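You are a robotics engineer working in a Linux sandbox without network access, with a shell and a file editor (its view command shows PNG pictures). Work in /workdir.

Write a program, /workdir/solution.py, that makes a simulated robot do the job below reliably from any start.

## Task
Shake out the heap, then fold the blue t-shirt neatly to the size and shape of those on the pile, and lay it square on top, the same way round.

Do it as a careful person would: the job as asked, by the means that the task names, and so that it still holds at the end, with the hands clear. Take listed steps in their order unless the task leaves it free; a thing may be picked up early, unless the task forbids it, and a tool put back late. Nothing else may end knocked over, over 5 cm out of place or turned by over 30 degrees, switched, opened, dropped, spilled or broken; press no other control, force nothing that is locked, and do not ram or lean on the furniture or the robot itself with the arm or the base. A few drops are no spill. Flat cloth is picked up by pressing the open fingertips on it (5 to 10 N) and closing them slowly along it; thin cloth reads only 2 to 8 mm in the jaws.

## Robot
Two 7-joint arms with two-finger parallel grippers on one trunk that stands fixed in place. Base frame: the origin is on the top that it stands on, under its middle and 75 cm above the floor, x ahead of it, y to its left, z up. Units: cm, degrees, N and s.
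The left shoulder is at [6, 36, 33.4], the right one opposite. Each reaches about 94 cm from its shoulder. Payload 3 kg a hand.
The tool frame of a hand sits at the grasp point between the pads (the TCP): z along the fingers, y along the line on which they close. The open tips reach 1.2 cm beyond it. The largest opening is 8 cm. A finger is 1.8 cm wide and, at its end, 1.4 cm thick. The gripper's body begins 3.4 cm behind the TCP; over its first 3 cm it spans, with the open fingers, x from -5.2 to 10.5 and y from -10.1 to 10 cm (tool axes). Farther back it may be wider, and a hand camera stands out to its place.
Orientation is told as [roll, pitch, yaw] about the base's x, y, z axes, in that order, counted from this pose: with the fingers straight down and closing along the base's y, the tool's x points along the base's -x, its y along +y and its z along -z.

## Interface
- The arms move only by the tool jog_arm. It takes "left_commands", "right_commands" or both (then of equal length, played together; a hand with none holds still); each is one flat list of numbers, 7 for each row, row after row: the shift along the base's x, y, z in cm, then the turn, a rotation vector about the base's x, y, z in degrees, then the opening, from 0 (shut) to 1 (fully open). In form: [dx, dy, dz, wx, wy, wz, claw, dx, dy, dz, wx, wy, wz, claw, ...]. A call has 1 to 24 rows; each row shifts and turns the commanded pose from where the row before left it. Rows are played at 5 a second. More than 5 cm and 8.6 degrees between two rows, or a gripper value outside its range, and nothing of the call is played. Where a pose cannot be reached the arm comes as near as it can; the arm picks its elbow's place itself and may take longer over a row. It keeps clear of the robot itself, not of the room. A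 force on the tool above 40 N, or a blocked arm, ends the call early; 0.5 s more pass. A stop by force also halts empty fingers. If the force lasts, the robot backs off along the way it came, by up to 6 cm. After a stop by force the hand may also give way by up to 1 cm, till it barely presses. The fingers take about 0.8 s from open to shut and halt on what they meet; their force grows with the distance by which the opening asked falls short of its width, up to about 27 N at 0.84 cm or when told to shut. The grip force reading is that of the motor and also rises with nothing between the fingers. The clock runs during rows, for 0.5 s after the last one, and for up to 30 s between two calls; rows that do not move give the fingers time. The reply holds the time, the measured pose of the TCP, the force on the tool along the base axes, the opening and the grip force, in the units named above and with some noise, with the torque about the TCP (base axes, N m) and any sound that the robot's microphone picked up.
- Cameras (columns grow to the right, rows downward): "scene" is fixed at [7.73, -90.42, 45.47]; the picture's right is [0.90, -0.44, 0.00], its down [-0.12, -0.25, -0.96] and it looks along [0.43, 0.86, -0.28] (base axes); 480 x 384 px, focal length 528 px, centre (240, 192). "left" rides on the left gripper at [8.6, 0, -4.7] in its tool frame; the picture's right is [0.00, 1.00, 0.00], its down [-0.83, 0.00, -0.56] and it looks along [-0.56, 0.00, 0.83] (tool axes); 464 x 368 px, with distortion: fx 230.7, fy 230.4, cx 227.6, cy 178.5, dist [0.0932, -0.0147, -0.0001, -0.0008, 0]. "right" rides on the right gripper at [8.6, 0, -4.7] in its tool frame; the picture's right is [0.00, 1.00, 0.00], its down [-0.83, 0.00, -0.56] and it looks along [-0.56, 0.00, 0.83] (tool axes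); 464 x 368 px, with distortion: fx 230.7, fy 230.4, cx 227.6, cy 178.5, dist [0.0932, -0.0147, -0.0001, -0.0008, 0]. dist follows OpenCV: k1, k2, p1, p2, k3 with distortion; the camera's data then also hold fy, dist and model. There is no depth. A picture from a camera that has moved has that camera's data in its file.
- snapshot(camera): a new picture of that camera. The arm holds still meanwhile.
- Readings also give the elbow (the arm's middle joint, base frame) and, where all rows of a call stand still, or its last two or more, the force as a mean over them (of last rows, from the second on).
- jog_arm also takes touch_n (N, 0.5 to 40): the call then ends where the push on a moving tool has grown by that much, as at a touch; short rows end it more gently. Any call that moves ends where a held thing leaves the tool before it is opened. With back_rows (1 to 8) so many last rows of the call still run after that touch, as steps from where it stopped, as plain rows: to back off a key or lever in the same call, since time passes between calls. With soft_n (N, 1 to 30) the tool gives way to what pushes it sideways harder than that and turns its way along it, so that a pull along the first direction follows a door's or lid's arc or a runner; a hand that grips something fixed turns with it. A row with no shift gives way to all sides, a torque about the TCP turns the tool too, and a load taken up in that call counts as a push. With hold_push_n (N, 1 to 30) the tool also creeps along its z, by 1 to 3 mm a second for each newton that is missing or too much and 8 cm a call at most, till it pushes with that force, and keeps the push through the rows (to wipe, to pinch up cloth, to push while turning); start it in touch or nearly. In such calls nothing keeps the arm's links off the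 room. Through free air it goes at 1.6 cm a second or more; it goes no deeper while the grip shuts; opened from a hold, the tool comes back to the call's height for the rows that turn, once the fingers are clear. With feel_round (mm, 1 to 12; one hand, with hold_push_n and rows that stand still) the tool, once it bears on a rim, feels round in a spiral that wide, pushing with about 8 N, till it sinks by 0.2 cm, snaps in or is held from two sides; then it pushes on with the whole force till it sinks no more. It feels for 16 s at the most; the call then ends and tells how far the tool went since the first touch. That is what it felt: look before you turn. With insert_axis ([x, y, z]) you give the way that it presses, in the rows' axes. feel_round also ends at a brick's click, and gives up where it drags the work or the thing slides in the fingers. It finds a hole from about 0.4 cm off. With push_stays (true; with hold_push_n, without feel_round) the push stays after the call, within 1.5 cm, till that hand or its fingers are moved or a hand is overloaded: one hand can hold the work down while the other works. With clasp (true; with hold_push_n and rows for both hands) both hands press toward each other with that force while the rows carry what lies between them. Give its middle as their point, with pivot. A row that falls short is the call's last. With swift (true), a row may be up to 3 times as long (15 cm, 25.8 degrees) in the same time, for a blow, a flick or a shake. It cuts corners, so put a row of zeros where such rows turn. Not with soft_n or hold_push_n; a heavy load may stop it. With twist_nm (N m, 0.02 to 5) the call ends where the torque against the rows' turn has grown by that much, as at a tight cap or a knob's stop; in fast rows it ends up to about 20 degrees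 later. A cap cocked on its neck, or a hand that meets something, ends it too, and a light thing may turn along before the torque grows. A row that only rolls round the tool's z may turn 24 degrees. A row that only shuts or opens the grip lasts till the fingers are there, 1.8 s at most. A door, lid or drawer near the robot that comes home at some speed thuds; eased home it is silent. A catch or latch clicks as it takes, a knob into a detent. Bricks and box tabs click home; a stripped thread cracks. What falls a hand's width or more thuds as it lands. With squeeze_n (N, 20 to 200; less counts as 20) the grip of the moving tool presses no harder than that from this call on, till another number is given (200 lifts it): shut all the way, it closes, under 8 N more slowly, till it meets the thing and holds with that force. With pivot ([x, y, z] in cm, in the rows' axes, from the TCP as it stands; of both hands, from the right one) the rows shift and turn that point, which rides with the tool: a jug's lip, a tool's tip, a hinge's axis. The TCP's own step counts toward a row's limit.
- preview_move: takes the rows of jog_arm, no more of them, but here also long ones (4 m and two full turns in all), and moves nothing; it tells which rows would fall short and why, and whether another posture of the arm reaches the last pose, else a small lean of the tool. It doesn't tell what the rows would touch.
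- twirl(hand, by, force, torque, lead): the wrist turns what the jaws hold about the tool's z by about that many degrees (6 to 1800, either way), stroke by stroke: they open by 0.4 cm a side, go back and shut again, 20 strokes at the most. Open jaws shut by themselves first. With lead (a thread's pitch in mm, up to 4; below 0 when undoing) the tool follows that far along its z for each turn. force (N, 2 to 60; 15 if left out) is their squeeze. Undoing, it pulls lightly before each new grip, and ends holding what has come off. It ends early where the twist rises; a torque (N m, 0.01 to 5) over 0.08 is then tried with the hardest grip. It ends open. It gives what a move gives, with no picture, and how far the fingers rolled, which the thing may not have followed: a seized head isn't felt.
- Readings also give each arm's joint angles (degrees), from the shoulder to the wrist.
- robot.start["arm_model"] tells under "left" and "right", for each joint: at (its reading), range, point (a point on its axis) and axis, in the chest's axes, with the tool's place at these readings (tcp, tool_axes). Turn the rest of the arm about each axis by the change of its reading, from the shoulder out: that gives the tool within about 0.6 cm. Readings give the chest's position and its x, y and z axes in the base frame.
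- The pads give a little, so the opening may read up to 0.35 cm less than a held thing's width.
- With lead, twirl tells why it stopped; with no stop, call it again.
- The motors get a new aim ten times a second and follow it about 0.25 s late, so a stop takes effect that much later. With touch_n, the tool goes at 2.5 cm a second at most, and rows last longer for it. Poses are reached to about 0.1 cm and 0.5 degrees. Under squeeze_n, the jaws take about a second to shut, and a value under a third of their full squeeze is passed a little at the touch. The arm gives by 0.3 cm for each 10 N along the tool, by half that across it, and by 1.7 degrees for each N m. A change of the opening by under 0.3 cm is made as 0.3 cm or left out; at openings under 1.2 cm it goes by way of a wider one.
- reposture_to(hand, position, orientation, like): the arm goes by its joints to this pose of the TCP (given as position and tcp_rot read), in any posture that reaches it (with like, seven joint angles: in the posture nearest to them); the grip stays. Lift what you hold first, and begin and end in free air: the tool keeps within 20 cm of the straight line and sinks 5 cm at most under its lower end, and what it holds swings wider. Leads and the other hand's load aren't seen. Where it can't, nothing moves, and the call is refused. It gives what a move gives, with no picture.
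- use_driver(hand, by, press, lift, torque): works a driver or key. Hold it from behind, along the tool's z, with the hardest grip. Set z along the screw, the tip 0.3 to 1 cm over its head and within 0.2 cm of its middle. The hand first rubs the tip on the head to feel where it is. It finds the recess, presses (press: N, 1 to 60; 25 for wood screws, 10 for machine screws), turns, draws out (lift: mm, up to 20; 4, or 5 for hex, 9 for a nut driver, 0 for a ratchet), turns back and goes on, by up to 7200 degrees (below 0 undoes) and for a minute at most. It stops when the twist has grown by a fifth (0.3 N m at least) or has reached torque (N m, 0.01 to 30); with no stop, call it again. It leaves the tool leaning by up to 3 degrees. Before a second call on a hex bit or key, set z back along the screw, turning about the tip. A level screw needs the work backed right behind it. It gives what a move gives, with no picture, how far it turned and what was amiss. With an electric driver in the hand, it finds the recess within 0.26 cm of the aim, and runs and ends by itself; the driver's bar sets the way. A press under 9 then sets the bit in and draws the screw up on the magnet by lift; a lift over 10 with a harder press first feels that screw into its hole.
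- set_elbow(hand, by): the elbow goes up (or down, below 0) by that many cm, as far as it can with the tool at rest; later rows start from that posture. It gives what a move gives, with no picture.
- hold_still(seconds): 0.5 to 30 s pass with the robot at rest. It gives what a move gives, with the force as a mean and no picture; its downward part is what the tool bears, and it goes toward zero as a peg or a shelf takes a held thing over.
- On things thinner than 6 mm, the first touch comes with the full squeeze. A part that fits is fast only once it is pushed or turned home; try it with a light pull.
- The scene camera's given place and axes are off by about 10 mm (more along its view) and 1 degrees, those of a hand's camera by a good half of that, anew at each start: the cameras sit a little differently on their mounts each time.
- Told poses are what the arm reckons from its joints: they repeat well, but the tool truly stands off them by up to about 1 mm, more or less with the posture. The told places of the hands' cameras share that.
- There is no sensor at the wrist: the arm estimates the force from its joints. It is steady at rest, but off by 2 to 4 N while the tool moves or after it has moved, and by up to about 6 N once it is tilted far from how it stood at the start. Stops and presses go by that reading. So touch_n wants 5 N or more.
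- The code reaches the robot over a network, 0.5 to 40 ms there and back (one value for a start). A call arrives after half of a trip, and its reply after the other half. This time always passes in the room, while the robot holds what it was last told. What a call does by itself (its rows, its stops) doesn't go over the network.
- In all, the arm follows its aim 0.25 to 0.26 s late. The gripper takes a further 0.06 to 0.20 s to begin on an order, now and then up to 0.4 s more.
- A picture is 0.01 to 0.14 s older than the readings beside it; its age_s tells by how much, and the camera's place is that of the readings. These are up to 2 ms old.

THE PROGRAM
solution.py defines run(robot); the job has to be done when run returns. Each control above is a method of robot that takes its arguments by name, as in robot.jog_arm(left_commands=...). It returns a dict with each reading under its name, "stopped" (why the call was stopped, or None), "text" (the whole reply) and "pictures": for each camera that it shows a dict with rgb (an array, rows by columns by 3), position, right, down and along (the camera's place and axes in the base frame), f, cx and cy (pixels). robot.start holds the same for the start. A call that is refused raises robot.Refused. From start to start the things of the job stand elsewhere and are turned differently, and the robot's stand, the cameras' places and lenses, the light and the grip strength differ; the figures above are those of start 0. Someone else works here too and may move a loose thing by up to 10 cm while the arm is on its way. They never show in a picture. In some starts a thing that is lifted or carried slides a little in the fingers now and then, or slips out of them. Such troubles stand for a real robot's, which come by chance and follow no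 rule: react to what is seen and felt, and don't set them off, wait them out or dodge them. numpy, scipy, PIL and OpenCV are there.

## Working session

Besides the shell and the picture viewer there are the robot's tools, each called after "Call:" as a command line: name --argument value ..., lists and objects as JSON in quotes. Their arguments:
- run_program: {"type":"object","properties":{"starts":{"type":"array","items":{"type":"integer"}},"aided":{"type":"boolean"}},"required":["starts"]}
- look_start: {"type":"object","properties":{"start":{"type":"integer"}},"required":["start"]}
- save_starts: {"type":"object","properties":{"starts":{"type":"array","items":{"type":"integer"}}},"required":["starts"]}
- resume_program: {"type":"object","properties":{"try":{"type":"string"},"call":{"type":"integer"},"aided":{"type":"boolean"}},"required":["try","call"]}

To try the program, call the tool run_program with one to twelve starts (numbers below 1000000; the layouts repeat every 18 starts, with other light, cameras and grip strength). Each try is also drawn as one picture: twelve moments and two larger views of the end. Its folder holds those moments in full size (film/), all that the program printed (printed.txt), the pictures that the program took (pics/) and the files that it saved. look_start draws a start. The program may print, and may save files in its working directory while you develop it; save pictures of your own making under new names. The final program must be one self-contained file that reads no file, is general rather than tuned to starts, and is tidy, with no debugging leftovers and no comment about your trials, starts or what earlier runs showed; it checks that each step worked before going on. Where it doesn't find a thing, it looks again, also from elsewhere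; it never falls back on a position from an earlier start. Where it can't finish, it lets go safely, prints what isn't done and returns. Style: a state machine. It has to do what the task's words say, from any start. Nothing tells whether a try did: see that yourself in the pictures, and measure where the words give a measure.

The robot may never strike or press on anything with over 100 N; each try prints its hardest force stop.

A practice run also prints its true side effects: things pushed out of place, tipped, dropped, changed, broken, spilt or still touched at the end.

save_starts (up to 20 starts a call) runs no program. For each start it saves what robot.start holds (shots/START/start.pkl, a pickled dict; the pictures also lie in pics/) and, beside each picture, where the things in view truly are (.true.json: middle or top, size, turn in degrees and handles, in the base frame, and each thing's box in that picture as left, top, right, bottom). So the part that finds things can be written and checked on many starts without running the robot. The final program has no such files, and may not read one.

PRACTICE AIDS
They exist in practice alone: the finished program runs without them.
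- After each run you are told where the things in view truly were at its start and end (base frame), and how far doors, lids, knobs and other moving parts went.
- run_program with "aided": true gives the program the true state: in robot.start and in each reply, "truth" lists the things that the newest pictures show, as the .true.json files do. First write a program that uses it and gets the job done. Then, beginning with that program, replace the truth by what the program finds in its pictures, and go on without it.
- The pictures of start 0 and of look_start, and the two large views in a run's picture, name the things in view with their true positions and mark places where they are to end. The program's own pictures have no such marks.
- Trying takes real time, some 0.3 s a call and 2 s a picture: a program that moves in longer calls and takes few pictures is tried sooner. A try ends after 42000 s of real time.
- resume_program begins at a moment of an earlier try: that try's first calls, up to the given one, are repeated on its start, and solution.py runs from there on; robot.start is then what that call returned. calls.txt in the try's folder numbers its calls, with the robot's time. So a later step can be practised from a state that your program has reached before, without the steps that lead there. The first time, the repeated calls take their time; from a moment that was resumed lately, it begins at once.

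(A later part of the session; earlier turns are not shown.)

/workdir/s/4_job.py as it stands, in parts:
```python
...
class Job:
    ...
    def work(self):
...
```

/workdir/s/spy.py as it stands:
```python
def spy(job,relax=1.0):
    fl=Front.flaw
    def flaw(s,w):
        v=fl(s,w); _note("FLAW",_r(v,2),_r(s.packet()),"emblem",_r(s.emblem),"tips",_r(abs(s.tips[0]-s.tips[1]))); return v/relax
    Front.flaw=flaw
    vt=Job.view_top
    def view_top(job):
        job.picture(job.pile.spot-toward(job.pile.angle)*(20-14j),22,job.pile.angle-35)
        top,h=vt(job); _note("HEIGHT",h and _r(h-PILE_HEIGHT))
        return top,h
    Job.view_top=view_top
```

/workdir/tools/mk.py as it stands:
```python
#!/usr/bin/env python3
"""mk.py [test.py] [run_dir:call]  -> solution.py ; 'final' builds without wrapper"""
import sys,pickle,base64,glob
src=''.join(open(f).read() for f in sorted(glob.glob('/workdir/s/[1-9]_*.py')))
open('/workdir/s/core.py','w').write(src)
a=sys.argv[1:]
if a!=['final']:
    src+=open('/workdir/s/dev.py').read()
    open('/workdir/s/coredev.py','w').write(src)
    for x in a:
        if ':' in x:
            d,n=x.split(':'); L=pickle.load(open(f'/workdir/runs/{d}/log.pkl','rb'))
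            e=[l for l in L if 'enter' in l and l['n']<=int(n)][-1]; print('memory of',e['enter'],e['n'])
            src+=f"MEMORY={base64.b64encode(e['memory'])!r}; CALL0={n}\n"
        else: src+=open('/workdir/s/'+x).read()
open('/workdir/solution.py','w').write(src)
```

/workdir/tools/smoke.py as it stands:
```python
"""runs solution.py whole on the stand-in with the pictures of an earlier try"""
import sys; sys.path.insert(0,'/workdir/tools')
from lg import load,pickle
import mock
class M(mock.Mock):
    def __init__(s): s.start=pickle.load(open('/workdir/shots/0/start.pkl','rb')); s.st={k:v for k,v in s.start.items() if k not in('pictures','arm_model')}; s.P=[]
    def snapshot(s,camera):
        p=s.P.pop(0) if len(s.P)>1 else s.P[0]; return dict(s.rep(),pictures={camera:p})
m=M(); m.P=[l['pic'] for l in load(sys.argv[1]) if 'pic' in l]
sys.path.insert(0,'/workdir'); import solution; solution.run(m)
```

```bash
cd /workdir && cat s/2_vision.py s/3_pile.py
```

```text
# ------------------------------------------------------------------------------------ seeing

CELL = 0.3
GRID = np.arange(0, 118, CELL)[:, None] + 1j * np.arange(-80, 100, CELL)
FINGER_ROW = 235               # the fingers show below this row of a hand's picture

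Place = namedtuple("Place", "spot angle")
Camera = namedtuple("Camera", "mount grey")


def project(picture, mount, spots, z):
    """Columns and rows of points; mount corrects the camera's told place and axes."""
    axes = np.array([picture["right"], picture["down"], picture["along"]])
    world = np.stack(np.broadcast_arrays(np.real(spots), np.imag(spots), z), axis=-1) - picture["position"]
    local = (world @ axes.T - mount[:3]) @ Rotation.from_rotvec(mount[3:], degrees=True).as_matrix()
    x, y = (local[..., k] / np.maximum(local[..., 2], 1e-3) for k in (0, 1))
    k1, k2, p1, p2, k3 = picture.get("dist", np.zeros(5))
    r2 = np.minimum(x * x + y * y, 3)
    bulge = 1 + r2 * (k1 + r2 * (k2 + r2 * k3))
    return (picture["cx"] + picture["f"] * (x * bulge + 2 * p1 * x * y + p2 * (r2 + 2 * x * x)),
            picture["cy"] + picture.get("fy", picture["f"]) * (y * bulge + 2 * p2 * x * y + p1 * (r2 + 2 * y * y)))


def tints(rgb):
    """Log blue over red, log blue over green and log brightness."""
    red, green, blue = np.moveaxis(np.log(cv2.GaussianBlur(rgb.astype(np.float32), (0, 0), 0.6) + 6), -1, 0)
    return np.stack([blue - red, blue - green, green], axis=-1)


def table_tint(picture):
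    """The tint of the grey table in a picture of the work area, which tells the camera's colour cast."""
    column, row = project(picture, np.zeros(6), np.arange(50, 85)[:, None] + 1j * np.arange(-25, 35), 0)
    tint = cv2.remap(tints(picture["rgb"]), column.astype(np.float32), row.astype(np.float32), cv2.INTER_NEAREST,
                     borderMode=cv2.BORDER_REPLICATE)
    return np.median(tint[tint[..., 0] < np.percentile(tint[..., 0], 25) + 0.2], axis=0)


def cells(spots):
    """The grid's (column, row) of each spot."""
    index = (np.asarray(spots) - GRID[0, 0]) / CELL
    return np.round(np.stack([index.imag, index.real], axis=-1)).astype(np.int32)


def sample(layer, spots):
    column, row = np.moveaxis(cells(spots), -1, 0)
    return layer[np.clip(row, 0, GRID.shape[0] - 1), np.clip(column, 0, GRID.shape[1] - 1)]


def polygon(corners):
    return cv2.fillPoly(np.zeros(GRID.shape, np.uint8), [cells(corners)], 1) > 0


def hull(spots):
    return cv2.fillConvexPoly(np.zeros(GRID.shape, np.uint8), cv2.convexHull(cells(spots)), 1) > 0


def clearance(mask):
    """How far each cell is from the mask."""
    return cv2.distanceTransform((~mask).astype(np.uint8), cv2.DIST_L2, 5) * CELL


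def blobs(mask, least_area):
    """The mask's connected parts, the largest first."""
    labels, _ = ndimage.label(ndimage.binary_opening(mask))
    areas = np.bincount(labels.ravel())[1:] * CELL ** 2
    return [labels == k + 1 for k in np.argsort(-areas) if areas[k] > least_area]


def rectangle(place, size, margin=0.0):
    """The corners of a rectangle whose size is length + i width."""
    half = size / 2 + margin * (1 + 1j)
    return place.spot + toward(place.angle) * np.array([half, -half.conjugate(), -half, half.conjugate()])


def turned(place, by):
    return Place(place.spot, place.angle + by)


def relative(place, frame):
    return Place((place.spot - frame.spot) / toward(frame.angle), place.angle - frame.angle)


class Plan:
    """What some pictures show of a level plane, drawn from straight above."""

    def __init__(self, pictures, camera, z):
        tint = np.zeros(GRID.shape + (3,), np.float32)
        self.seen = np.zeros(GRID.shape, bool)
        for picture in pictures:
            column, row = (part.astype(np.float32) for part in project(picture, camera.mount, GRID, z))
            fresh = (column > 0) & (column < picture["rgb"].shape[1] - 1) & (row > 0) & (row < FINGER_ROW) & ~self.seen
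            tint[fresh] = cv2.remap(tints(picture["rgb"]), column, row, cv2.INTER_LINEAR)[fresh] - camera.grey
            self.seen |= fresh
        self.blueness, over_green, brightness = np.moveaxis(tint, -1, 0)
        self.cloth = ndimage.binary_fill_holes((self.blueness > 0.23) & (over_green > 0.1))
        self.grey = self.seen & (np.abs(self.blueness) < 0.14) & (np.abs(over_green) < 0.08) & (brightness > -0.5)

    def prints(self):
        """Each shirt print in view: the emblem's orange middle and the way from it to the lettering."""
        inside = clearance(~self.cloth) > 1
        found = []
        for blob in blobs(inside & (self.blueness < -0.4), 5):
            emblem = GRID[blob].mean()
            ring = inside & (np.abs(np.abs(GRID - emblem) - 9.6) < 3.2)
            letters = GRID[ring & (self.blueness < 0.7 * np.median(self.blueness[ring]))] - emblem
            axis = unit(letters.sum())
            for band in (3.5, 2.0):
                letters = letters[np.abs((letters / axis).real - 7.7) < band]
                if len(letters) * CELL ** 2 < 10:
                    break
                across = 1j * unit(np.sqrt(np.mean((letters - letters.mean()) ** 2)))
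                axis = across if (across / axis).real > 0 else -across
            else:
                found.append(Place(emblem, heading(axis)))
        return found

    def print_near(self, spot, within):
        near = [found for found in self.prints() if abs(found.spot - spot) < within]
        return min(near, key=lambda found: abs(found.spot - spot), default=None)


def fit_mount(pictures, grey, emblem, z):
    """The correction of the camera's mount under which all pictures agree on where the emblem is."""
    level = np.zeros(6)
    sightings = []
    for picture in pictures:
        found = Plan([picture], Camera(level, grey), z).print_near(emblem, 6)
        if found:
            sightings.append((picture, project(picture, level, found.spot, z)))

    def misfit(guess):
        spot = emblem + complex(*guess[6:8])
        pixels = [np.subtract(project(picture, guess[:6], spot, z + guess[8]), seen) for picture, seen in sightings]
        return np.concatenate([*np.divide(pixels, 0.5), guess[:6] / 0.5, guess[8:] / 0.2])

    if len(sightings) >= 4:
        fit = optimize.least_squares(misfit, np.zeros(9))
        if np.abs(fit.fun).max() < 6:
            return fit.x[:6]
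    raise Trouble("the pictures of the pile do not agree")


class Shirt:
    """The shirt's silhouette as it lies."""

    def __init__(self, mask, plan):
        self.mask = mask
        self.spots = GRID[mask]
        self.area = len(self.spots) * CELL ** 2
        contour = max(cv2.findContours(mask.astype(np.uint8), cv2.RETR_EXTERNAL, cv2.CHAIN_APPROX_NONE)[0], key=len)
        self.corners = GRID[tuple(cv2.approxPolyDP(contour, 1 / CELL, True)[:, 0, ::-1].T)]
        self.print = next((found for found in plan.prints() if sample(mask, found.spot)), None)
        self.face_up = np.count_nonzero((clearance(~mask) > 6) & (plan.blueness < 0.15)) * CELL ** 2 > 8

    def ends(self):
        return max(itertools.combinations(self.corners, 2), key=lambda pair: abs(pair[0] - pair[1]))

    def length(self):
        return abs(np.subtract(*self.ends()))

    def tip(self, direction):
        return self.corners[np.argmax((self.corners / direction).real)]

    def inward(self, corner):
        return unit(self.spots[np.abs(self.spots - corner) < 8].mean() - corner)

    def angle(self, corner, radius):
        """How wide the cloth opens from a corner, within this radius."""
        return math.degrees(np.count_nonzero(np.abs(self.spots - corner) < radius) * CELL ** 2 / (radius ** 2 / 2))

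    def grip(self, corner, misses=0):
        """Where to pinch a corner: the farther in, the more pointed it is."""
        return corner + (np.interp(self.angle(corner, 14), (45, 70), (4.2, 2.6)) + 1.5 * misses) * self.inward(corner)

    def across(self, down):
        """The leftmost and the rightmost spot, this far beyond the end that is next to the robot."""
        row = self.spots[np.abs(self.spots.real - self.spots.real.min() - down) < 1]
        return row[np.argmax(row.imag)], row[np.argmin(row.imag)]

    def upright(self):
        """Whether it lies at full length with a broad end, the shoulders, toward the robot."""
        return np.ptp(self.spots.real) > 58 and abs(np.subtract(*self.across(10))) > 32

    def hangs_facing(self, grips):
        """Whether the front would face the robot, were the shirt held up by these grips."""
        return self.face_up == (((self.spots.mean() - grips["right"]) / (grips["left"] - grips["right"])).imag > 0)

    def cover(self, origin, axis, along, across):
        """The share of a rectangle, given in axes from the origin, that the shirt covers."""
        local = np.arange(*along)[:, None] + 1j * np.arange(*across)
        return sample(self.mask, origin + axis * local).mean()

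    def edges(self, shortest, longest):
        """The straight edges as (start, direction, length), with the shirt to their left."""
        for start, end in itertools.permutations(self.corners, 2):
            axis, length = unit(end - start), abs(end - start)
            if (shortest < length < longest and self.cover(start, axis, (5, length - 5), (2.5, 4)) > 0.93
                    and self.cover(start, axis, (-3, length + 3), (-7, -3)) < 0.03):
                yield start, axis, length

    def free_hem(self):
        """Two grips at the corners of a hem that lies free between straight sides."""
        def fit(edge):
            start, axis, width = edge
            beside = max(self.cover(start, axis, ends, (0, 16)) for ends in ((-9, -4), (width + 4, width + 9)))
            askew = self.print and abs(wrap(heading(-1j * axis) - self.print.angle)) > 30
            return self.cover(start, axis, (2, width - 2), (2, 18)) - beside - abs(width - HEM_WIDTH) / 100 - bool(askew)

        grips = []
        for start, axis, width in sorted((edge for edge in self.edges(37, 53) if fit(edge) > 0.85), key=fit)[::-1]:
            local = np.linspace(0.15, 0.85, 25)[:, None] * width + 1j * np.arange(-5, 5, 0.1)
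            edge = local[np.arange(25), sample(self.mask, start + axis * local).argmax(axis=1)]
            axis *= unit(1 + 1j * np.polyfit(edge.real, edge.imag, 1)[0])
            near = (self.spots - start) / axis
            near = near[near.imag < 10]
            first, second = (near[np.argmin(near.imag + side * near.real)] for side in (1, -1))
            level = 1j * (max(first.imag, second.imag) + 2)
            grips.append((start + axis * (first.real + 1.7 + level), start + axis * (second.real - 1.7 + level)))
        return grips

    def hem_toward(self, angle):
        """Two grips at the corners that lie farthest this way, if they are about a hem's width apart."""
        corners = [self.tip(toward(angle + side * 35)) for side in (1, -1)]
        edge = (corners[0] - corners[1]) / toward(angle)
        return [tuple(map(self.grip, corners))] if 33 < abs(edge) < 53 and abs(edge.real) < 22 else []

    def held_corners(self):
        """The two corners by which it was spread, the more pointed one first."""
        return sorted((self.tip(toward(angle)) for angle in (125, -125)), key=lambda corner: self.angle(corner, 22))

    def hanging_hem(self):
        """Two grips at a pointed corner that was held and at the lone corner that hung next to it."""
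        pointed, blunt = self.held_corners()
        lone = self.tip(1 + 0.7 * unit(pointed - blunt))
        shallow = abs(pointed - blunt) > 62 and np.ptp(self.spots.real) < 40.5
        found = shallow and self.angle(lone, 10) < 112 and abs(lone - pointed) < HEM_WIDTH
        return [(self.grip(pointed), self.grip(lone))] if found else []

    def sleeves(self):
        """The sleeve that hung lowest and the one that was held, after a spread from hem to sleeve.

        Where the hanging sleeve's tip shares its place with the hem, its shoulder stands in for it.
        """
        pointed, blunt = self.held_corners()
        along = unit(blunt - pointed)
        lowest, shared = self.tip(1 - 0.25 * along), self.tip(1 - 0.7 * along)
        column = self.spots[np.abs(self.spots.imag - (shared + 15 * along).imag) < 1]
        if abs(blunt - pointed) > 68 and np.ptp(self.spots.real) < 37 and np.any(column.real > shared.real - 5):
            return column[np.argmax(column.real)], blunt
        return lowest, max(pointed, blunt, key=lambda corner: abs(corner - lowest))


class Front:
    """A silhouette with its print up, measured down from the collar's tips and across to the left."""

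    DOWN = np.arange(-6, 76, CELL)
    ACROSS = np.arange(-42, 42, CELL)

    def __init__(self, mask, shirt_print):
        self.mask = mask
        self.print = shirt_print
        self.axis = toward(shirt_print.angle)
        self.neck = shirt_print.spot - EMBLEM_DROP * self.axis
        local = self.local(GRID[mask])
        self.tips = []
        for side in (1, -1):
            aside = np.abs(side * local.imag - COLLAR_WIDTH / 2)
            collar = local[aside < aside.min() + 3.5]
            depth = collar.real - 0.2 * side * collar.imag
            self.tips.append(self.spot(collar[depth < depth.min() + 0.6].mean() - 0.3))
        self.neck = np.mean(self.tips)
        self.axis = unit(self.axis + unit(shirt_print.spot - self.neck))
        self.length = self.bottom(0)
        self.emblem = self.local(shirt_print.spot)

    def local(self, spot):
        return (spot - self.neck) / self.axis

    def spot(self, local):
        return self.neck + self.axis * local

    def collar_shows(self, leeway):
        width = abs(self.tips[0] - self.tips[1])
        return abs(width - COLLAR_WIDTH) < max(2, leeway) and abs(self.emblem - EMBLEM_DROP) < leeway

    def bottom(self, across):
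        """How far down the cloth reaches, about this far to the left of the middle."""
        covered = sample(self.mask, self.spot(self.DOWN[:, None] + 1j * (across + np.arange(-3, 3.1))))
        return np.median(np.where(covered, self.DOWN[:, None], 0).max(axis=0)) + CELL / 2

    def edge(self, side, start, end):
        """The points of the left (1) or right (-1) edge between two levels, in the front's own axes."""
        down = np.arange(start, end, 0.5)
        covered = sample(self.mask, self.spot(down[:, None] + 1j * self.ACROSS))
        return down + 1j * side * (np.where(covered, side * self.ACROSS, 0).max(axis=1) + CELL / 2)

    def edge_line(self, side, start, end):
        """That edge as a straight line, across by down, and how far the edge strays from it."""
        edge = self.edge(side, start, end)
        line = np.poly1d(np.polyfit(edge.real, edge.imag, 1))
        return line, np.abs(edge.imag - line(edge.real)).max()

    def folded(self, side):
        return np.abs(self.edge(side, 8, 26).imag).max() < 19

    def packet(self):
        """The place and size of a folded shirt, and how far its edges stray from that rectangle."""
        slope = np.mean([self.edge_line(side, 6, self.length - 2)[0][1] for side in (1, -1)])
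        upright = unit(1 + 1j * slope)
        left, right = ((self.edge(side, 6, self.length - 2) / upright).imag for side in (1, -1))
        middle = complex(self.length / 2, (np.median(left) + np.median(right)) / 2)
        stray = max(np.abs(edge - np.median(edge)).max() for edge in (left, right))
        return (Place(self.spot(middle * upright), heading(self.axis * upright)),
                complex(self.length, np.median(left) - np.median(right)), stray)

    def flaw(self, wanted):
        """How far a folded shirt is from neat, square and the wanted size; 1 is the limit."""
        place, size, stray = self.packet()
        local = (GRID[self.mask] - place.spot) / toward(place.angle)
        collar = (self.neck - place.spot) / toward(place.angle)
        return max(abs(np.ptp(local.real) - wanted.real) / 2.2, abs(np.ptp(local.imag) - wanted.imag) / 2.4,
                   abs(size - wanted) / 2.4, stray / 1.5, abs(collar.imag) / 2)


# -------------------------------------------------------------------------- sliding the pile

PUSH_LEAN = 22.0               # the fingers lean toward the pile, so that they touch only its foot
PUSH_SLANT = 16.0              # and, shut, this far along its side where that is needed to reach it
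PUSH_HEIGHT = 1.6
GYRATION = 240.0               # the square of the radius at which the table's friction acts on the pile
FACINGS = np.array([1, 1j, -1, -1j])
STANCES = [(hand, slant) for slant in (0, PUSH_SLANT, -PUSH_SLANT) for hand in HANDS]


class Push:
    """A push with the fingertips on one side of the pile, which moves it along an arc.

    facing is the push's direction in the pile's axes, offset how far from the side's middle it acts.
    Arrays in their place describe many pushes at once.
    """

    def __init__(self, start, size, facing, length, offset):
        self.start, self.size, self.facing, self.length = start, size, facing, length
        sideways = np.imag(facing) != 0
        most = np.where(sideways, 9, 3)
        self.offset = np.clip(offset, -most, most)
        self.swing = -np.degrees(self.offset * length / GYRATION)
        self.contact = facing * (1j * self.offset - np.where(sideways, size.imag, size.real) / 2 - FINGERTIP)

    @classmethod
    def aimed(cls, start, size, goal):
        """The single push that ends nearest to the goal."""
        way = (goal.spot - start.spot) / toward(start.angle)
        facing = FACINGS[np.round(heading(way) / 90).astype(int) % 4]
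        way = way / facing
        length = np.maximum(np.abs(way), 1)
        trust = length ** 2 / (length ** 2 + 1200)
        swing = trust * 2 * heading(way) + (1 - trust) * (goal.angle - start.angle)
        return cls(start, size, facing, length / np.sinc(swing / 360), -GYRATION * np.radians(swing) / length)

    def pick(self, index):
        spot, angle, *rest = (part[index] for part in
                              np.broadcast_arrays(*self.start, self.facing, self.length, self.offset))
        return Push(Place(spot, angle), self.size, *rest)

    def place(self, part=1.0):
        swing = self.swing * part
        chord = self.facing * self.length * part * np.sinc(swing / 360)
        return Place(self.start.spot + chord * toward(self.start.angle + swing / 2), self.start.angle + swing)

    def fingers(self, part, back=0.0):
        """Where the fingers are after this part of the push, and which way they push."""
        spot, angle = self.place(part)
        return spot + toward(angle) * (self.contact - back * self.facing), toward(angle) * self.facing

    def stances(self):
        """Which of the STANCES reach along the whole push."""
        stations = self.fingers(0, 3), self.fingers(0.5), self.fingers(1)
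        return np.array([sum(overreach(hand, spot, PUSH_HEIGHT, complex(PUSH_LEAN, slant) * facing)
                             for spot, facing in stations) < 0.9 for hand, slant in STANCES])


class Route:
    """Plans the moves that take the pile to a goal, clear of the shirt and on the table."""

    def __init__(self, size, table, shirt, bare):
        self.size, self.bare = size, bare
        self.from_edge = clearance(~table)
        from_shirt = clearance(shirt)
        from_bench = clearance((GRID.real < 50) & (clearance(table) > 2) & (GRID.imag < 66))
        self.free_for_pile = np.minimum(from_shirt, from_bench) > 1.2
        self.free_for_hand = (from_shirt > 12) & (from_bench > 5)

    def fits(self, place):
        axis = toward(place.angle)
        fine = sample(self.from_edge, place.spot) > 10
        for corner in rectangle(Place(0, 0), self.size):
            fine &= sample(self.free_for_pile, place.spot + axis * corner)
        return fine

    def effort(self, push):
        stances = push.stances()
        fine = stances.any(axis=0)
        for part in (0, 0.33, 0.67, 1):
            fine &= sample(self.free_for_hand, push.fingers(part, 4)[0]) & self.fits(push.place(max(part, 0.15)))
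        drift = np.where(stances[:2].any(axis=0), 0.002, 0.03) * push.length ** 2
        return np.where(fine, 10 + 0.15 * push.length + drift + 0.06 * push.offset ** 2, np.inf)

    def fan(self, start):
        facing, length, offset = (part.ravel() for part in
                                  np.meshgrid(FACINGS, np.geomspace(3, 45, 12), np.linspace(-9, 9, 9)))
        return Push(start, self.size, *(part[(facing.imag != 0) | (np.abs(offset) < 5)] for part in (facing, length, offset)))

    def finish(self, places, goal, miss):
        """The cost of ending at these places, or after one more push from them; miss is 1 at the limit."""
        def flaw(place):
            return 25 * miss(place) ** 2 + 80 * (miss(place) > 0.8)

        last = Push.aimed(places, self.size, goal)
        cost = flaw(last.place())
        promising = cost <= max(100, cost.min())
        cost[promising] += self.effort(last.pick(promising))
        return np.minimum(flaw(places), np.where(promising, cost, np.inf))

    def first_move(self, start, goal, miss):
        """A Push, a Place to drag a bare pile to, or None where nothing would help."""
        fan, direct = self.fan(start), Push.aimed(start, self.size, goal)
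        drags = np.append(np.outer([3, 6, 10, 15], toward(np.arange(0, 360, 30))), goal.spot - start.spot)
        dragged = Place(start.spot + drags, np.full(len(drags), start.angle))
        may_drag = self.fits(dragged) & [self.bare and reaches("left", spot) for spot in dragged.spot]
        moves = [direct, *map(fan.pick, range(len(fan.length))), *map(Place, *dragged)]
        spots, angles = (np.hstack(parts) for parts in zip(direct.place(), fan.place(), dragged))
        cost = np.hstack([self.effort(direct), self.effort(fan), np.where(may_drag, 20 + 2 * np.abs(drags), np.inf)])
        first = np.arange(len(moves))
        least, best = 25 * miss(start) ** 2 + 80, None
        for _ in range(6):
            spots, angles, first, cost = (part[cost < least] for part in (spots, angles, first, cost))
            if not len(cost):
                break
            total = cost + self.finish(Place(spots, angles), goal, miss)
            if total.min() < least:
                least, best = total.min(), moves[first[total.argmin()]]
            order = np.argsort(cost + 0.6 * np.abs(spots - goal.spot))
            _, distinct = np.unique(np.round(spots[order] / 3) + 1000 * np.round(angles[order] / 8), return_index=True)
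            beam = order[np.sort(distinct)[:300], None]
            onward = self.fan(Place(spots[beam], angles[beam]))
            spots, angles, first, cost = np.broadcast_arrays(*onward.place(), first[beam], cost[beam] + self.effort(onward))
        return best


def off_by(goal, along, across, turn):
    """A measure of how far places are from the goal, which is 1 at these leeways."""
    def miss(place):
        way = (place.spot - goal.spot) / toward(goal.angle)
        return np.sqrt((way.real / along) ** 2 + (way.imag / across) ** 2 + ((place.angle - goal.angle) / turn) ** 2)
    return miss
```

```bash
cd /workdir && cat > s/t2.py <<'E'
def main(job):
    spy(job,1.0)
    job.stop=lambda j,n:j.robot.t>400 and n in("shake","spread","turn_over") or j.robot.t>700 or j.visits["recover"]>=7
    job.work()
E
python3 tools/mk.py spy.py t2.py && cd /tmp && timeout 500 python3 /workdir/tools/smoke.py 032_start137 2>&1 | tail -5
```

```text
t=309 loosen shake spread spread lay_flat fold_side fold_side fold_bottom draw
```

Call:
run_program --starts '[144,149,151,152,154,157]' --aided true

```text
start 144: the program ran to its end; ended at 444 s after 262 calls; force stops 0; side effects: none; picture: runs/034_start144/film.png
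truly, at the start (base frame, cm): blue t-shirt middle [44.9, -18.4, 3.8], its own corners (two of the hem, then the upper outer ends) [[35.6, -20.3, -0.1], [45.8, -16.3, -0.4], [38.4, -31.8, 0.6], [37.3, -13.3, -0.5]], the middle of its top edge [56.2, -20.3, -0.1], 12% lying open
truly, at the end (base frame, cm): blue t-shirt middle [58.4, 55.0, 4.5], its own corners (two of the hem, then the upper outer ends) [[45.7, 51.4, 4.3], [46.2, 58.9, 4.8], [51.6, 55.0, 4.3], [50.7, 45.7, 5.2]], the middle of its top edge [40.7, 57.6, 3.5], 29% lying open; folded blue t-shirt middle [56.8, 56.0, 2.4], turned 86.0 degrees
t=444 loosen shake spread spread lay_flat fold_side fold_side fold_bottom draw

start 149: the program ran to its end; ended at 587 s after 358 calls; force stops 0; side effects: shirts was pushed out of place; picture: runs/034_start149/film.png
truly, at the start (base frame, cm): blue t-shirt middle [49.3, -17.3, 5.0], its own corners (two of the hem, then the upper outer ends) [[58.1, -20.0, -0.2], [55.3, -18.6, -0.2], [57.4, -11.2, 2.2], [56.4, -12.1, -0.3]], the middle of its top edge [46.3, -16.7, 8.3], 10% lying open
truly, at the end (base frame, cm): blue t-shirt middle [73.3, -21.7, 5.1], its own corners (two of the hem, then the upper outer ends) [[69.7, -27.9, 3.9], [62.5, -23.2, 4.0], [58.8, -15.5, 4.8], [71.2, -30.2, 4.5]], the middle of its top edge [58.0, -33.4, 2.7], 32% lying open
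Not done: the pile is not back in its place (the pile cannot be slid there).
t=587 loosen shake spread spread lay_flat spread lay_flat fold_side fold_side fold_bottom draw

start 151: the program ran to its end; ended at 432 s after 236 calls; force stops 1, the hardest at 46 N; side effects: none; picture: runs/034_start151/film.png
truly, at the start (base frame, cm): blue t-shirt middle [49.0, -18.4, 5.3], its own corners (two of the hem, then the upper outer ends) [[57.6, -21.6, 0.1], [54.9, -20.0, 0.1], [57.3, -12.8, 2.5], [56.3, -13.6, 0.1]], the middle of its top edge [45.9, -17.7, 8.7], 10% lying open
truly, at the end (base frame, cm): blue t-shirt middle [54.4, 11.7, 2.3], its own corners (two of the hem, then the upper outer ends) [[66.8, 5.7, 0.2], [85.4, 15.0, 3.0], [46.9, 19.2, 0.5], [37.1, 4.8, 0.1]], the middle of its top edge [25.3, 13.7, 0.2], 23% lying open
t=431 loosen shake spread spread lay_flat turn_over lay_flat spread lay_flat spread lay_flat shake spread turn_over

start 152: the program ran to its end; ended at 500 s after 301 calls; force stops 0; side effects: none; picture: runs/034_start152/film.png
truly, at the start (base frame, cm): blue t-shirt middle [44.4, -24.8, 4.4], its own corners (two of the hem, then the upper outer ends) [[52.6, -28.8, -0.8], [50.1, -26.9, -0.8], [53.2, -19.9, 1.6], [52.1, -20.7, -0.8]], the middle of its top edge [41.4, -23.8, 7.8], 10% lying open
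truly, at the end (base frame, cm): blue t-shirt middle [69.3, 43.2, 4.1], its own corners (two of the hem, then the upper outer ends) [[57.5, 39.1, 3.7], [57.3, 47.5, 3.6], [60.0, 43.2, 3.5], [59.3, 37.6, 4.1]], the middle of its top edge [50.6, 42.0, 3.2], 29% lying open
t=500 loosen shake spread spread lay_flat spread lay_flat fold_side fold_side fold_bottom draw

start 154: the program ran to its end; ended at 426 s after 224 calls; force stops 0; side effects: none; picture: runs/034_start154/film.png
truly, at the start (base frame, cm): blue t-shirt middle [46.4, -23.6, 4.4], its own corners (two of the hem, then the upper outer ends) [[54.8, -27.4, -0.8], [52.2, -25.6, -0.8], [55.1, -18.6, 1.6], [54.0, -19.3, -0.9]], the middle of its top edge [43.4, -22.7, 7.8], 10% lying open
truly, at the end (base frame, cm): blue t-shirt middle [51.8, 3.3, -0.4], its own corners (two of the hem, then the upper outer ends) [[79.1, -22.7, 0.1], [73.2, 22.8, 0.2], [37.6, 32.6, -0.8], [34.0, -23.9, 0.8]], the middle of its top edge [22.5, 5.2, -0.8], 80% lying open
t=425 loosen shake spread spread lay_flat fold_side fold_side fold_bottom loosen loosen shake spread turn_over lay_flat

start 157: the program ran to its end; ended at 390 s after 236 calls; force stops 0; side effects: none; picture: runs/034_start157/film.png
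truly, at the start (base frame, cm): blue t-shirt middle [50.8, -18.2, 3.9], its own corners (two of the hem, then the upper outer ends) [[60.0, -16.0, 0.0], [50.0, -20.3, -0.3], [56.8, -4.5, 0.7], [58.5, -23.1, -0.4]], the middle of its top edge [39.5, -16.7, 0.0], 12% lying open
truly, at the end (base frame, cm): blue t-shirt middle [69.5, 61.7, 4.6], its own corners (two of the hem, then the upper outer ends) [[57.2, 57.0, 4.4], [58.1, 66.6, 4.3], [60.2, 62.7, 4.0], [60.1, 53.9, 5.2]], the middle of its top edge [51.2, 65.1, 3.6], 30% lying open
t=390 loosen shake spread spread lay_flat fold_side fold_side fold_bottom draw
```

```bash
cd /workdir && python3 tools/ends.py 034 ; cat tools/n.sh; grep -n "STATE\|PUSH\|DRAG\|FLAW\|HEIGHT\|TROUBLE\|END" runs/034_start149/notes.txt | tail -50 | cut -c1-220
```

```text
034_start144 ['FLAW 15.25 [[(47.9, 0.8), -1.4], (67.6, 48.5), 3.9] emblem (21.5, -0.9) tips 14.6', 'FLAW 15.3 [[(48.5, 5.6), -2.7], (67.9, 36.3), 4.1] emblem (21.7, -0.6) tips 14.7', 'FLAW 14.84 [[(48.7, 0.6), -2.1], (67.6, 25.1), 1.1] emblem (21.7, -0.6) tips 14.6', 'FLAW 0.86 [[(35.2, 0.6), 1.5], (36.7, 27.9), 1.3] emblem (20.7, -0.3) tips 14.8', 'FLAW 0.87 [[(35.0, 0.6), 1.6], (36.4, 27.9), 1.3] emblem (20.6, -0.3) tips 14.9', 'FLAW 0.93 [[(75.7, 1.0), 0.3], (36.1, 28.4), 1.4] emblem (21.4, -0.2) tips 14.3', 'FLAW 0.73 [[(57.2, 55.8), -2.8], (35.8, 28.3), 1.1] emblem (21.5, -0.2) tips 14.5']
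   185 pile [(74.6, 1.4), -0.4] slabs [([75.0, 1.3, 2.4], 89.0), ([74.5, 2.1, 0.3], 86.0)] corners [(-14.7, 15.1), (-14.4, -14.6), (17.7, 12.6), (18.8, -12.9)] neck (-16.2, 0.7) top 7.2
   255 pile [(56.3, 56.1), -4.7] slabs [([56.8, 56.0, 2.4], 86.0), ([56.4, 56.6, 0.3], 85.0)] corners [(-14.7, 14.9), (-14.3, -14.8), (17.7, 12.6), (18.9, -13.0)] neck (-16.2, 0.5) top 7.2
034_start149 ['FLAW 13.46 [[(50.6, 0.6), -0.3], (62.5, 48.3), 5.4] emblem (21.7, -0.9) tips 15.1', 'FLAW 15.27 [[(47.8, 1.6), -1.5], (67.6, 48.6), 5.3] emblem (21.9, -0.3) tips 14.9', 'FLAW 14.93 [[(47.9, 6.4), -3.8], (67.9, 35.6), 4.3] emblem (22.2, -0.3) tips 14.6', 'FLAW 14.53 [[(47.3, 1.5), -2.0], (67.6, 25.6), 1.4] emblem (22.1, 0.0) tips 14.5', 'FLAW 0.88 [[(33.5, 1.6), -1.4], (36.1, 28.3), 1.3] emblem (21.0, 0.2) tips 12.7', 'FLAW 0.88 [[(33.5, 1.5), -1.4], (36.1, 28.5), 1.3] emblem (21.0, 0.2) tips 12.8', 'FLAW 0.93 [[(73.3, 0.1), -1.1], (37.6, 29.4), 1.4] emblem (21.9, 0.6) tips 12.3']
   211 pile [(73.1, 0.4), -1.9] slabs [([73.4, 0.3, 2.5], 87.0), ([73.0, 0.8, 0.5], 85.0)] corners [(-15.4, 14.1), (-14.6, -15.2), (17.8, 13.3), (17.9, -13.1)] neck (-19.8, -1.1) top 9.2
034_start152 ['FLAW 13.41 [[(49.2, 4.0), -6.9], (62.5, 47.6), 7.9] emblem (21.0, -1.0) tips 14.3', 'FLAW 15.2 [[(47.6, 1.3), -0.8], (67.3, 48.6), 6.1] emblem (21.3, -0.6) tips 14.0', 'FLAW 14.88 [[(48.3, 6.3), -2.8], (67.9, 36.1), 4.5] emblem (21.6, -0.7) tips 14.5', 'FLAW 14.58 [[(48.3, 2.0), -2.0], (67.9, 24.9), 1.6] emblem (21.5, -0.4) tips 14.1', 'FLAW 0.9 [[(34.9, 2.6), -2.3], (36.4, 28.4), 1.3] emblem (20.2, -0.2) tips 14.5', 'FLAW 0.78 [[(34.9, 2.6), -2.4], (36.4, 28.3), 1.2] emblem (20.2, -0.2) tips 14.4', 'FLAW 0.93 [[(75.6, -0.1), 1.6], (37.3, 28.3), 1.4] emblem (21.3, -0.1) tips 14.8', 'FLAW 0.8 [[(67.9, 44.0), 0.6], (37.0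, 27.9), 1.1] emblem (21.1, -0.2) tips 14.5']
   224 pile [(74.3, 0.7), -2.3] slabs [([74.9, 0.5, 2.0], 87.0), ([74.4, 1.3, 0.0], 85.0)] corners [(-16.1, 12.7), (-12.4, -17.0), (17.9, 13.5), (19.3, -12.4)] neck (-16.3, -3.1) top 7.9
   294 pile [(67.9, 44.7), -1.3] slabs [([67.0, 44.6, 2.0], 87.0), ([66.5, 45.1, 0.0], 86.0)] corners [(-16.2, 12.3), (-12.7, -16.2), (17.8, 13.6), (19.4, -12.3)] neck (-16.2, -3.5) top 7.8
034_start157 ['FLAW 15.31 [[(47.2, -0.1), 0.4], (68.2, 49.2), 7.5] emblem (21.6, 0.0) tips 15.1', 'FLAW 14.86 [[(47.6, 4.5), -1.5], (68.8, 37.9), 5.7] emblem (21.6, -0.3) tips 15.2', 'FLAW 14.78 [[(47.7, -0.6), -0.1], (69.1, 25.5), 1.6] emblem (21.8, -0.2) tips 15.2', 'FLAW 0.91 [[(33.9, -0.9), 0.9], (37.0, 28.5), 1.4] emblem (20.3, -0.3) tips 15.1', 'FLAW 0.92 [[(33.9, -0.9), 0.7], (37.0, 28.5), 1.4] emblem (20.3, -0.3) tips 15.0', 'FLAW 0.83 [[(75.1, -0.5), -0.6], (37.6, 29.4), 1.1] emblem (21.8, 0.3) tips 15.4', 'FLAW 0.81 [[(68.2, 61.6), -6.5], (37.9, 29.2), 1.2] emblem (21.8, 0.4) tips 15.4']
   183 pile [(74.7, -0.6), -0.1] slabs [([74.9, -0.4, 2.5], 89.0), ([74.4, 0.3, 0.4], 87.0)] corners [(-16.1, 14.7), (-13.8, -14.9), (17.9, -13.7), (17.9, 13.5)] neck (-17.0, 1.2) top 7.7
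   229 pile [(67.6, 62.8), -3.4] slabs [([68.0, 62.0, 2.5], 83.0), ([67.8, 62.0, 0.4], 82.0)] corners [(-16.2, 14.5), (-13.9, -15.0), (17.8, 13.5), (18.1, -13.6)] neck (-17.1, 1.0) top 7.7
#!/bin/bash
# n.sh dir from to [width]
python3 - "$@" <<'P'
import sys,re
d,a,b=sys.argv[1],int(sys.argv[2]),int(sys.argv[3]); w=int(sys.argv[4]) if len(sys.argv)>4 else 220; n=0
for l in open(f'/workdir/runs/{d}/notes.txt'):
    m=re.search(r'#(\d+)',l)
    if m: n=int(m.group(1))
    if a<=n<=b and ' snap' not in l:
        if len(sys.argv)<6: l=re.sub(r' q=\[[^]]*\]','',l)
        print(re.sub(r'; the commanded.*','',l.strip())[:w])
P
25:STATE shake after #30 t=29 grips=None pile=[(65.0, 60.9), -2.3]
33:STATE assess after #37 t=51 grips= pile=[(65.0, 60.9), -2.3]
38:STATE shake after #43 t=55 grips=None pile=[(65.0, 60.9), -2.3]
45:STATE assess after #49 t=78 grips= pile=[(65.0, 60.9), -2.3]
50:STATE spread after #55 t=83 grips={'left': (24.8, 10.2), 'right': (79.4, -30.6)} pile=[(65.0, 60.9), -2.3]
63:STATE assess after #67 t=113 grips= pile=[(65.0, 60.9), -2.3]
68:STATE spread after #73 t=117 grips={'left': (36.2, 30.8), 'right': (64.9, -0.1)} pile=[(65.0, 60.9), -2.3]
77:STATE assess after #81 t=145 grips= pile=[(65.0, 60.9), -2.3]
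82:STATE lay_flat after #87 t=149 grips={'left': (77.4, 10.5), 'right': (76.0, -32.6)} pile=[(65.0, 60.9), -2.3]
89:STATE assess after #93 t=174 grips= pile=[(65.0, 60.9), -2.3]
95:FLAW 13.46 [[(50.6, 0.6), -0.3], (62.5, 48.3), 5.4] emblem (21.7, -0.9) tips 15.1
96:STATE spread after #100 t=181 grips={'left': (38.5, 26.0), 'right': (39.2, -26.1)} pile=[(65.0, 60.9), -2.3]
107:STATE assess after #110 t=205 grips= pile=[(65.0, 60.9), -2.3]
112:STATE lay_flat after #116 t=209 grips={'left': (72.5, 15.8), 'right': (73.0, -26.7)} pile=[(65.0, 60.9), -2.3]
120:STATE assess after #123 t=232 grips= pile=[(65.0, 60.9), -2.3]
125:FLAW 15.27 [[(47.8, 1.6), -1.5], (67.6, 48.6), 5.3] emblem (21.9, -0.3) tips 14.9
126:STATE fold_side after #129 t=238 grips={'right': (79.1, -11.4), 'left': (19.6, -10.6)} pile=[(65.0, 60.9), -2.3]
132:STATE assess after #134 t=258 grips= pile=[(65.0, 60.9), -2.3]
137:FLAW 14.93 [[(47.9, 6.4), -3.8], (67.9, 35.6), 4.3] emblem (22.2, -0.3) tips 14.6
138:STATE fold_side after #140 t=263 grips={'left': (78.2, 11.7), 'right': (20.0, 15.3)} pile=[(65.0, 60.9), -2.3]
145:STATE assess after #146 t=286 grips= pile=[(65.0, 60.9), -2.3]
151:FLAW 14.53 [[(47.3, 1.5), -2.0], (67.6, 25.6), 1.4] emblem (22.1, 0.0) tips 14.5
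152:STATE fold_bottom after #153 t=294 grips={'left': (51.1, 12.1), 'right': (50.8, -9.2)} pile=[(65.0, 60.9), -2.3]
158:STATE assess after #158 t=313 grips= pile=[(65.0, 60.9), -2.3]
163:FLAW 0.88 [[(33.5, 1.6), -1.4], (36.1, 28.3), 1.3] emblem (21.0, 0.2) tips 12.7
164:STATE fetch_pile after #164 t=317 grips={'left': (51.1, 12.1), 'right': (50.8, -9.2)} pile=[(65.0, 60.9), -2.3]
169:PUSH [(65.0, 61.1), -2.3] -> [(69.4, 26.3), 16.6] off -2.2
180:PUSH [(71.0, 26.3), 20.5] -> [(73.6, 0.7), -5.8] off 3.7
191:STATE draw after #194 t=355 grips={'left': (51.1, 12.1), 'right': (50.8, -9.2)} pile=[(73.1, 0.4), -1.9]
196:FLAW 0.88 [[(33.5, 1.5), -1.4], (36.1, 28.5), 1.3] emblem (21.0, 0.2) tips 12.8
202:STATE pat after #205 t=380 grips={'left': (51.1, 12.1), 'right': (50.8, -9.2)} pile=[(73.1, 0.4), -1.9]
206:STATE inspect after #208 t=390 grips={'left': (51.1, 12.1), 'right': (50.8, -9.2)} pile=[(73.1, 0.4), -1.9]
213:HEIGHT 4.9
214:FLAW 0.93 [[(73.3, 0.1), -1.1], (37.6, 29.4), 1.4] emblem (21.9, 0.6) tips 12.3
215:STATE return_pile after #217 t=397 grips={'left': (51.1, 12.1), 'right': (50.8, -9.2)} pile=[(73.3, 0.1), -1.9]
216:PUSH [(73.3, 0.1), -1.9] -> [(73.7, -10.2), 10.9] off -6.8
227:PUSH [(74.0, -8.6), -26.5] -> [(71.9, -21.4), 5.0] off -9.0
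238:PUSH [(72.4, -18.4), -7.3] -> [(69.2, 16.4), 14.8] off -2.2
248:PUSH [(72.4, -18.6), -6.9] -> [(71.6, 2.9), 7.9] off -2.2
256:PUSH [(72.4, -18.6), -7.6] -> [(69.3, 16.3), 14.5] off -2.2
264:PUSH [(72.4, -18.6), -8.0] -> [(71.2, 8.8), 10.0] off -2.2
272:PUSH [(72.4, -18.7), -7.8] -> [(69.4, 16.2), 14.3] off -2.2
282:PUSH [(72.4, -18.7), -8.5] -> [(71.4, 8.7), 9.5] off -2.2
290:PUSH [(72.3, -18.8), -7.9] -> [(69.4, 16.1), 14.2] off -2.2
298:PUSH [(72.4, -18.8), -7.8] -> [(69.4, 16.1), 14.3] off -2.2
308:PUSH [(72.3, -18.7), -9.8] -> [(70.6, 16.3), 12.3] off -2.2
316:PUSH [(72.2, -18.8), -7.8] -> [(69.2, 16.0), 14.3] off -2.2
324:PUSH [(72.2, -18.8), -8.2] -> [(71.1, 8.6), 9.8] off -2.2
334:PUSH [(72.2, -18.9), -8.3] -> [(71.1, 8.5), 9.7] off -2.2
343:END t=587 home=[(65.0, 61.1), -2.3] pile=[(72.1, -19.0), -7.3] size=(37.1, 28.5) zt=-0.28 mount=[[-0.04, 0.22, -0.4, -0.05, 0.51, 0.39], [0.08, 0.02, 5.14]]
```

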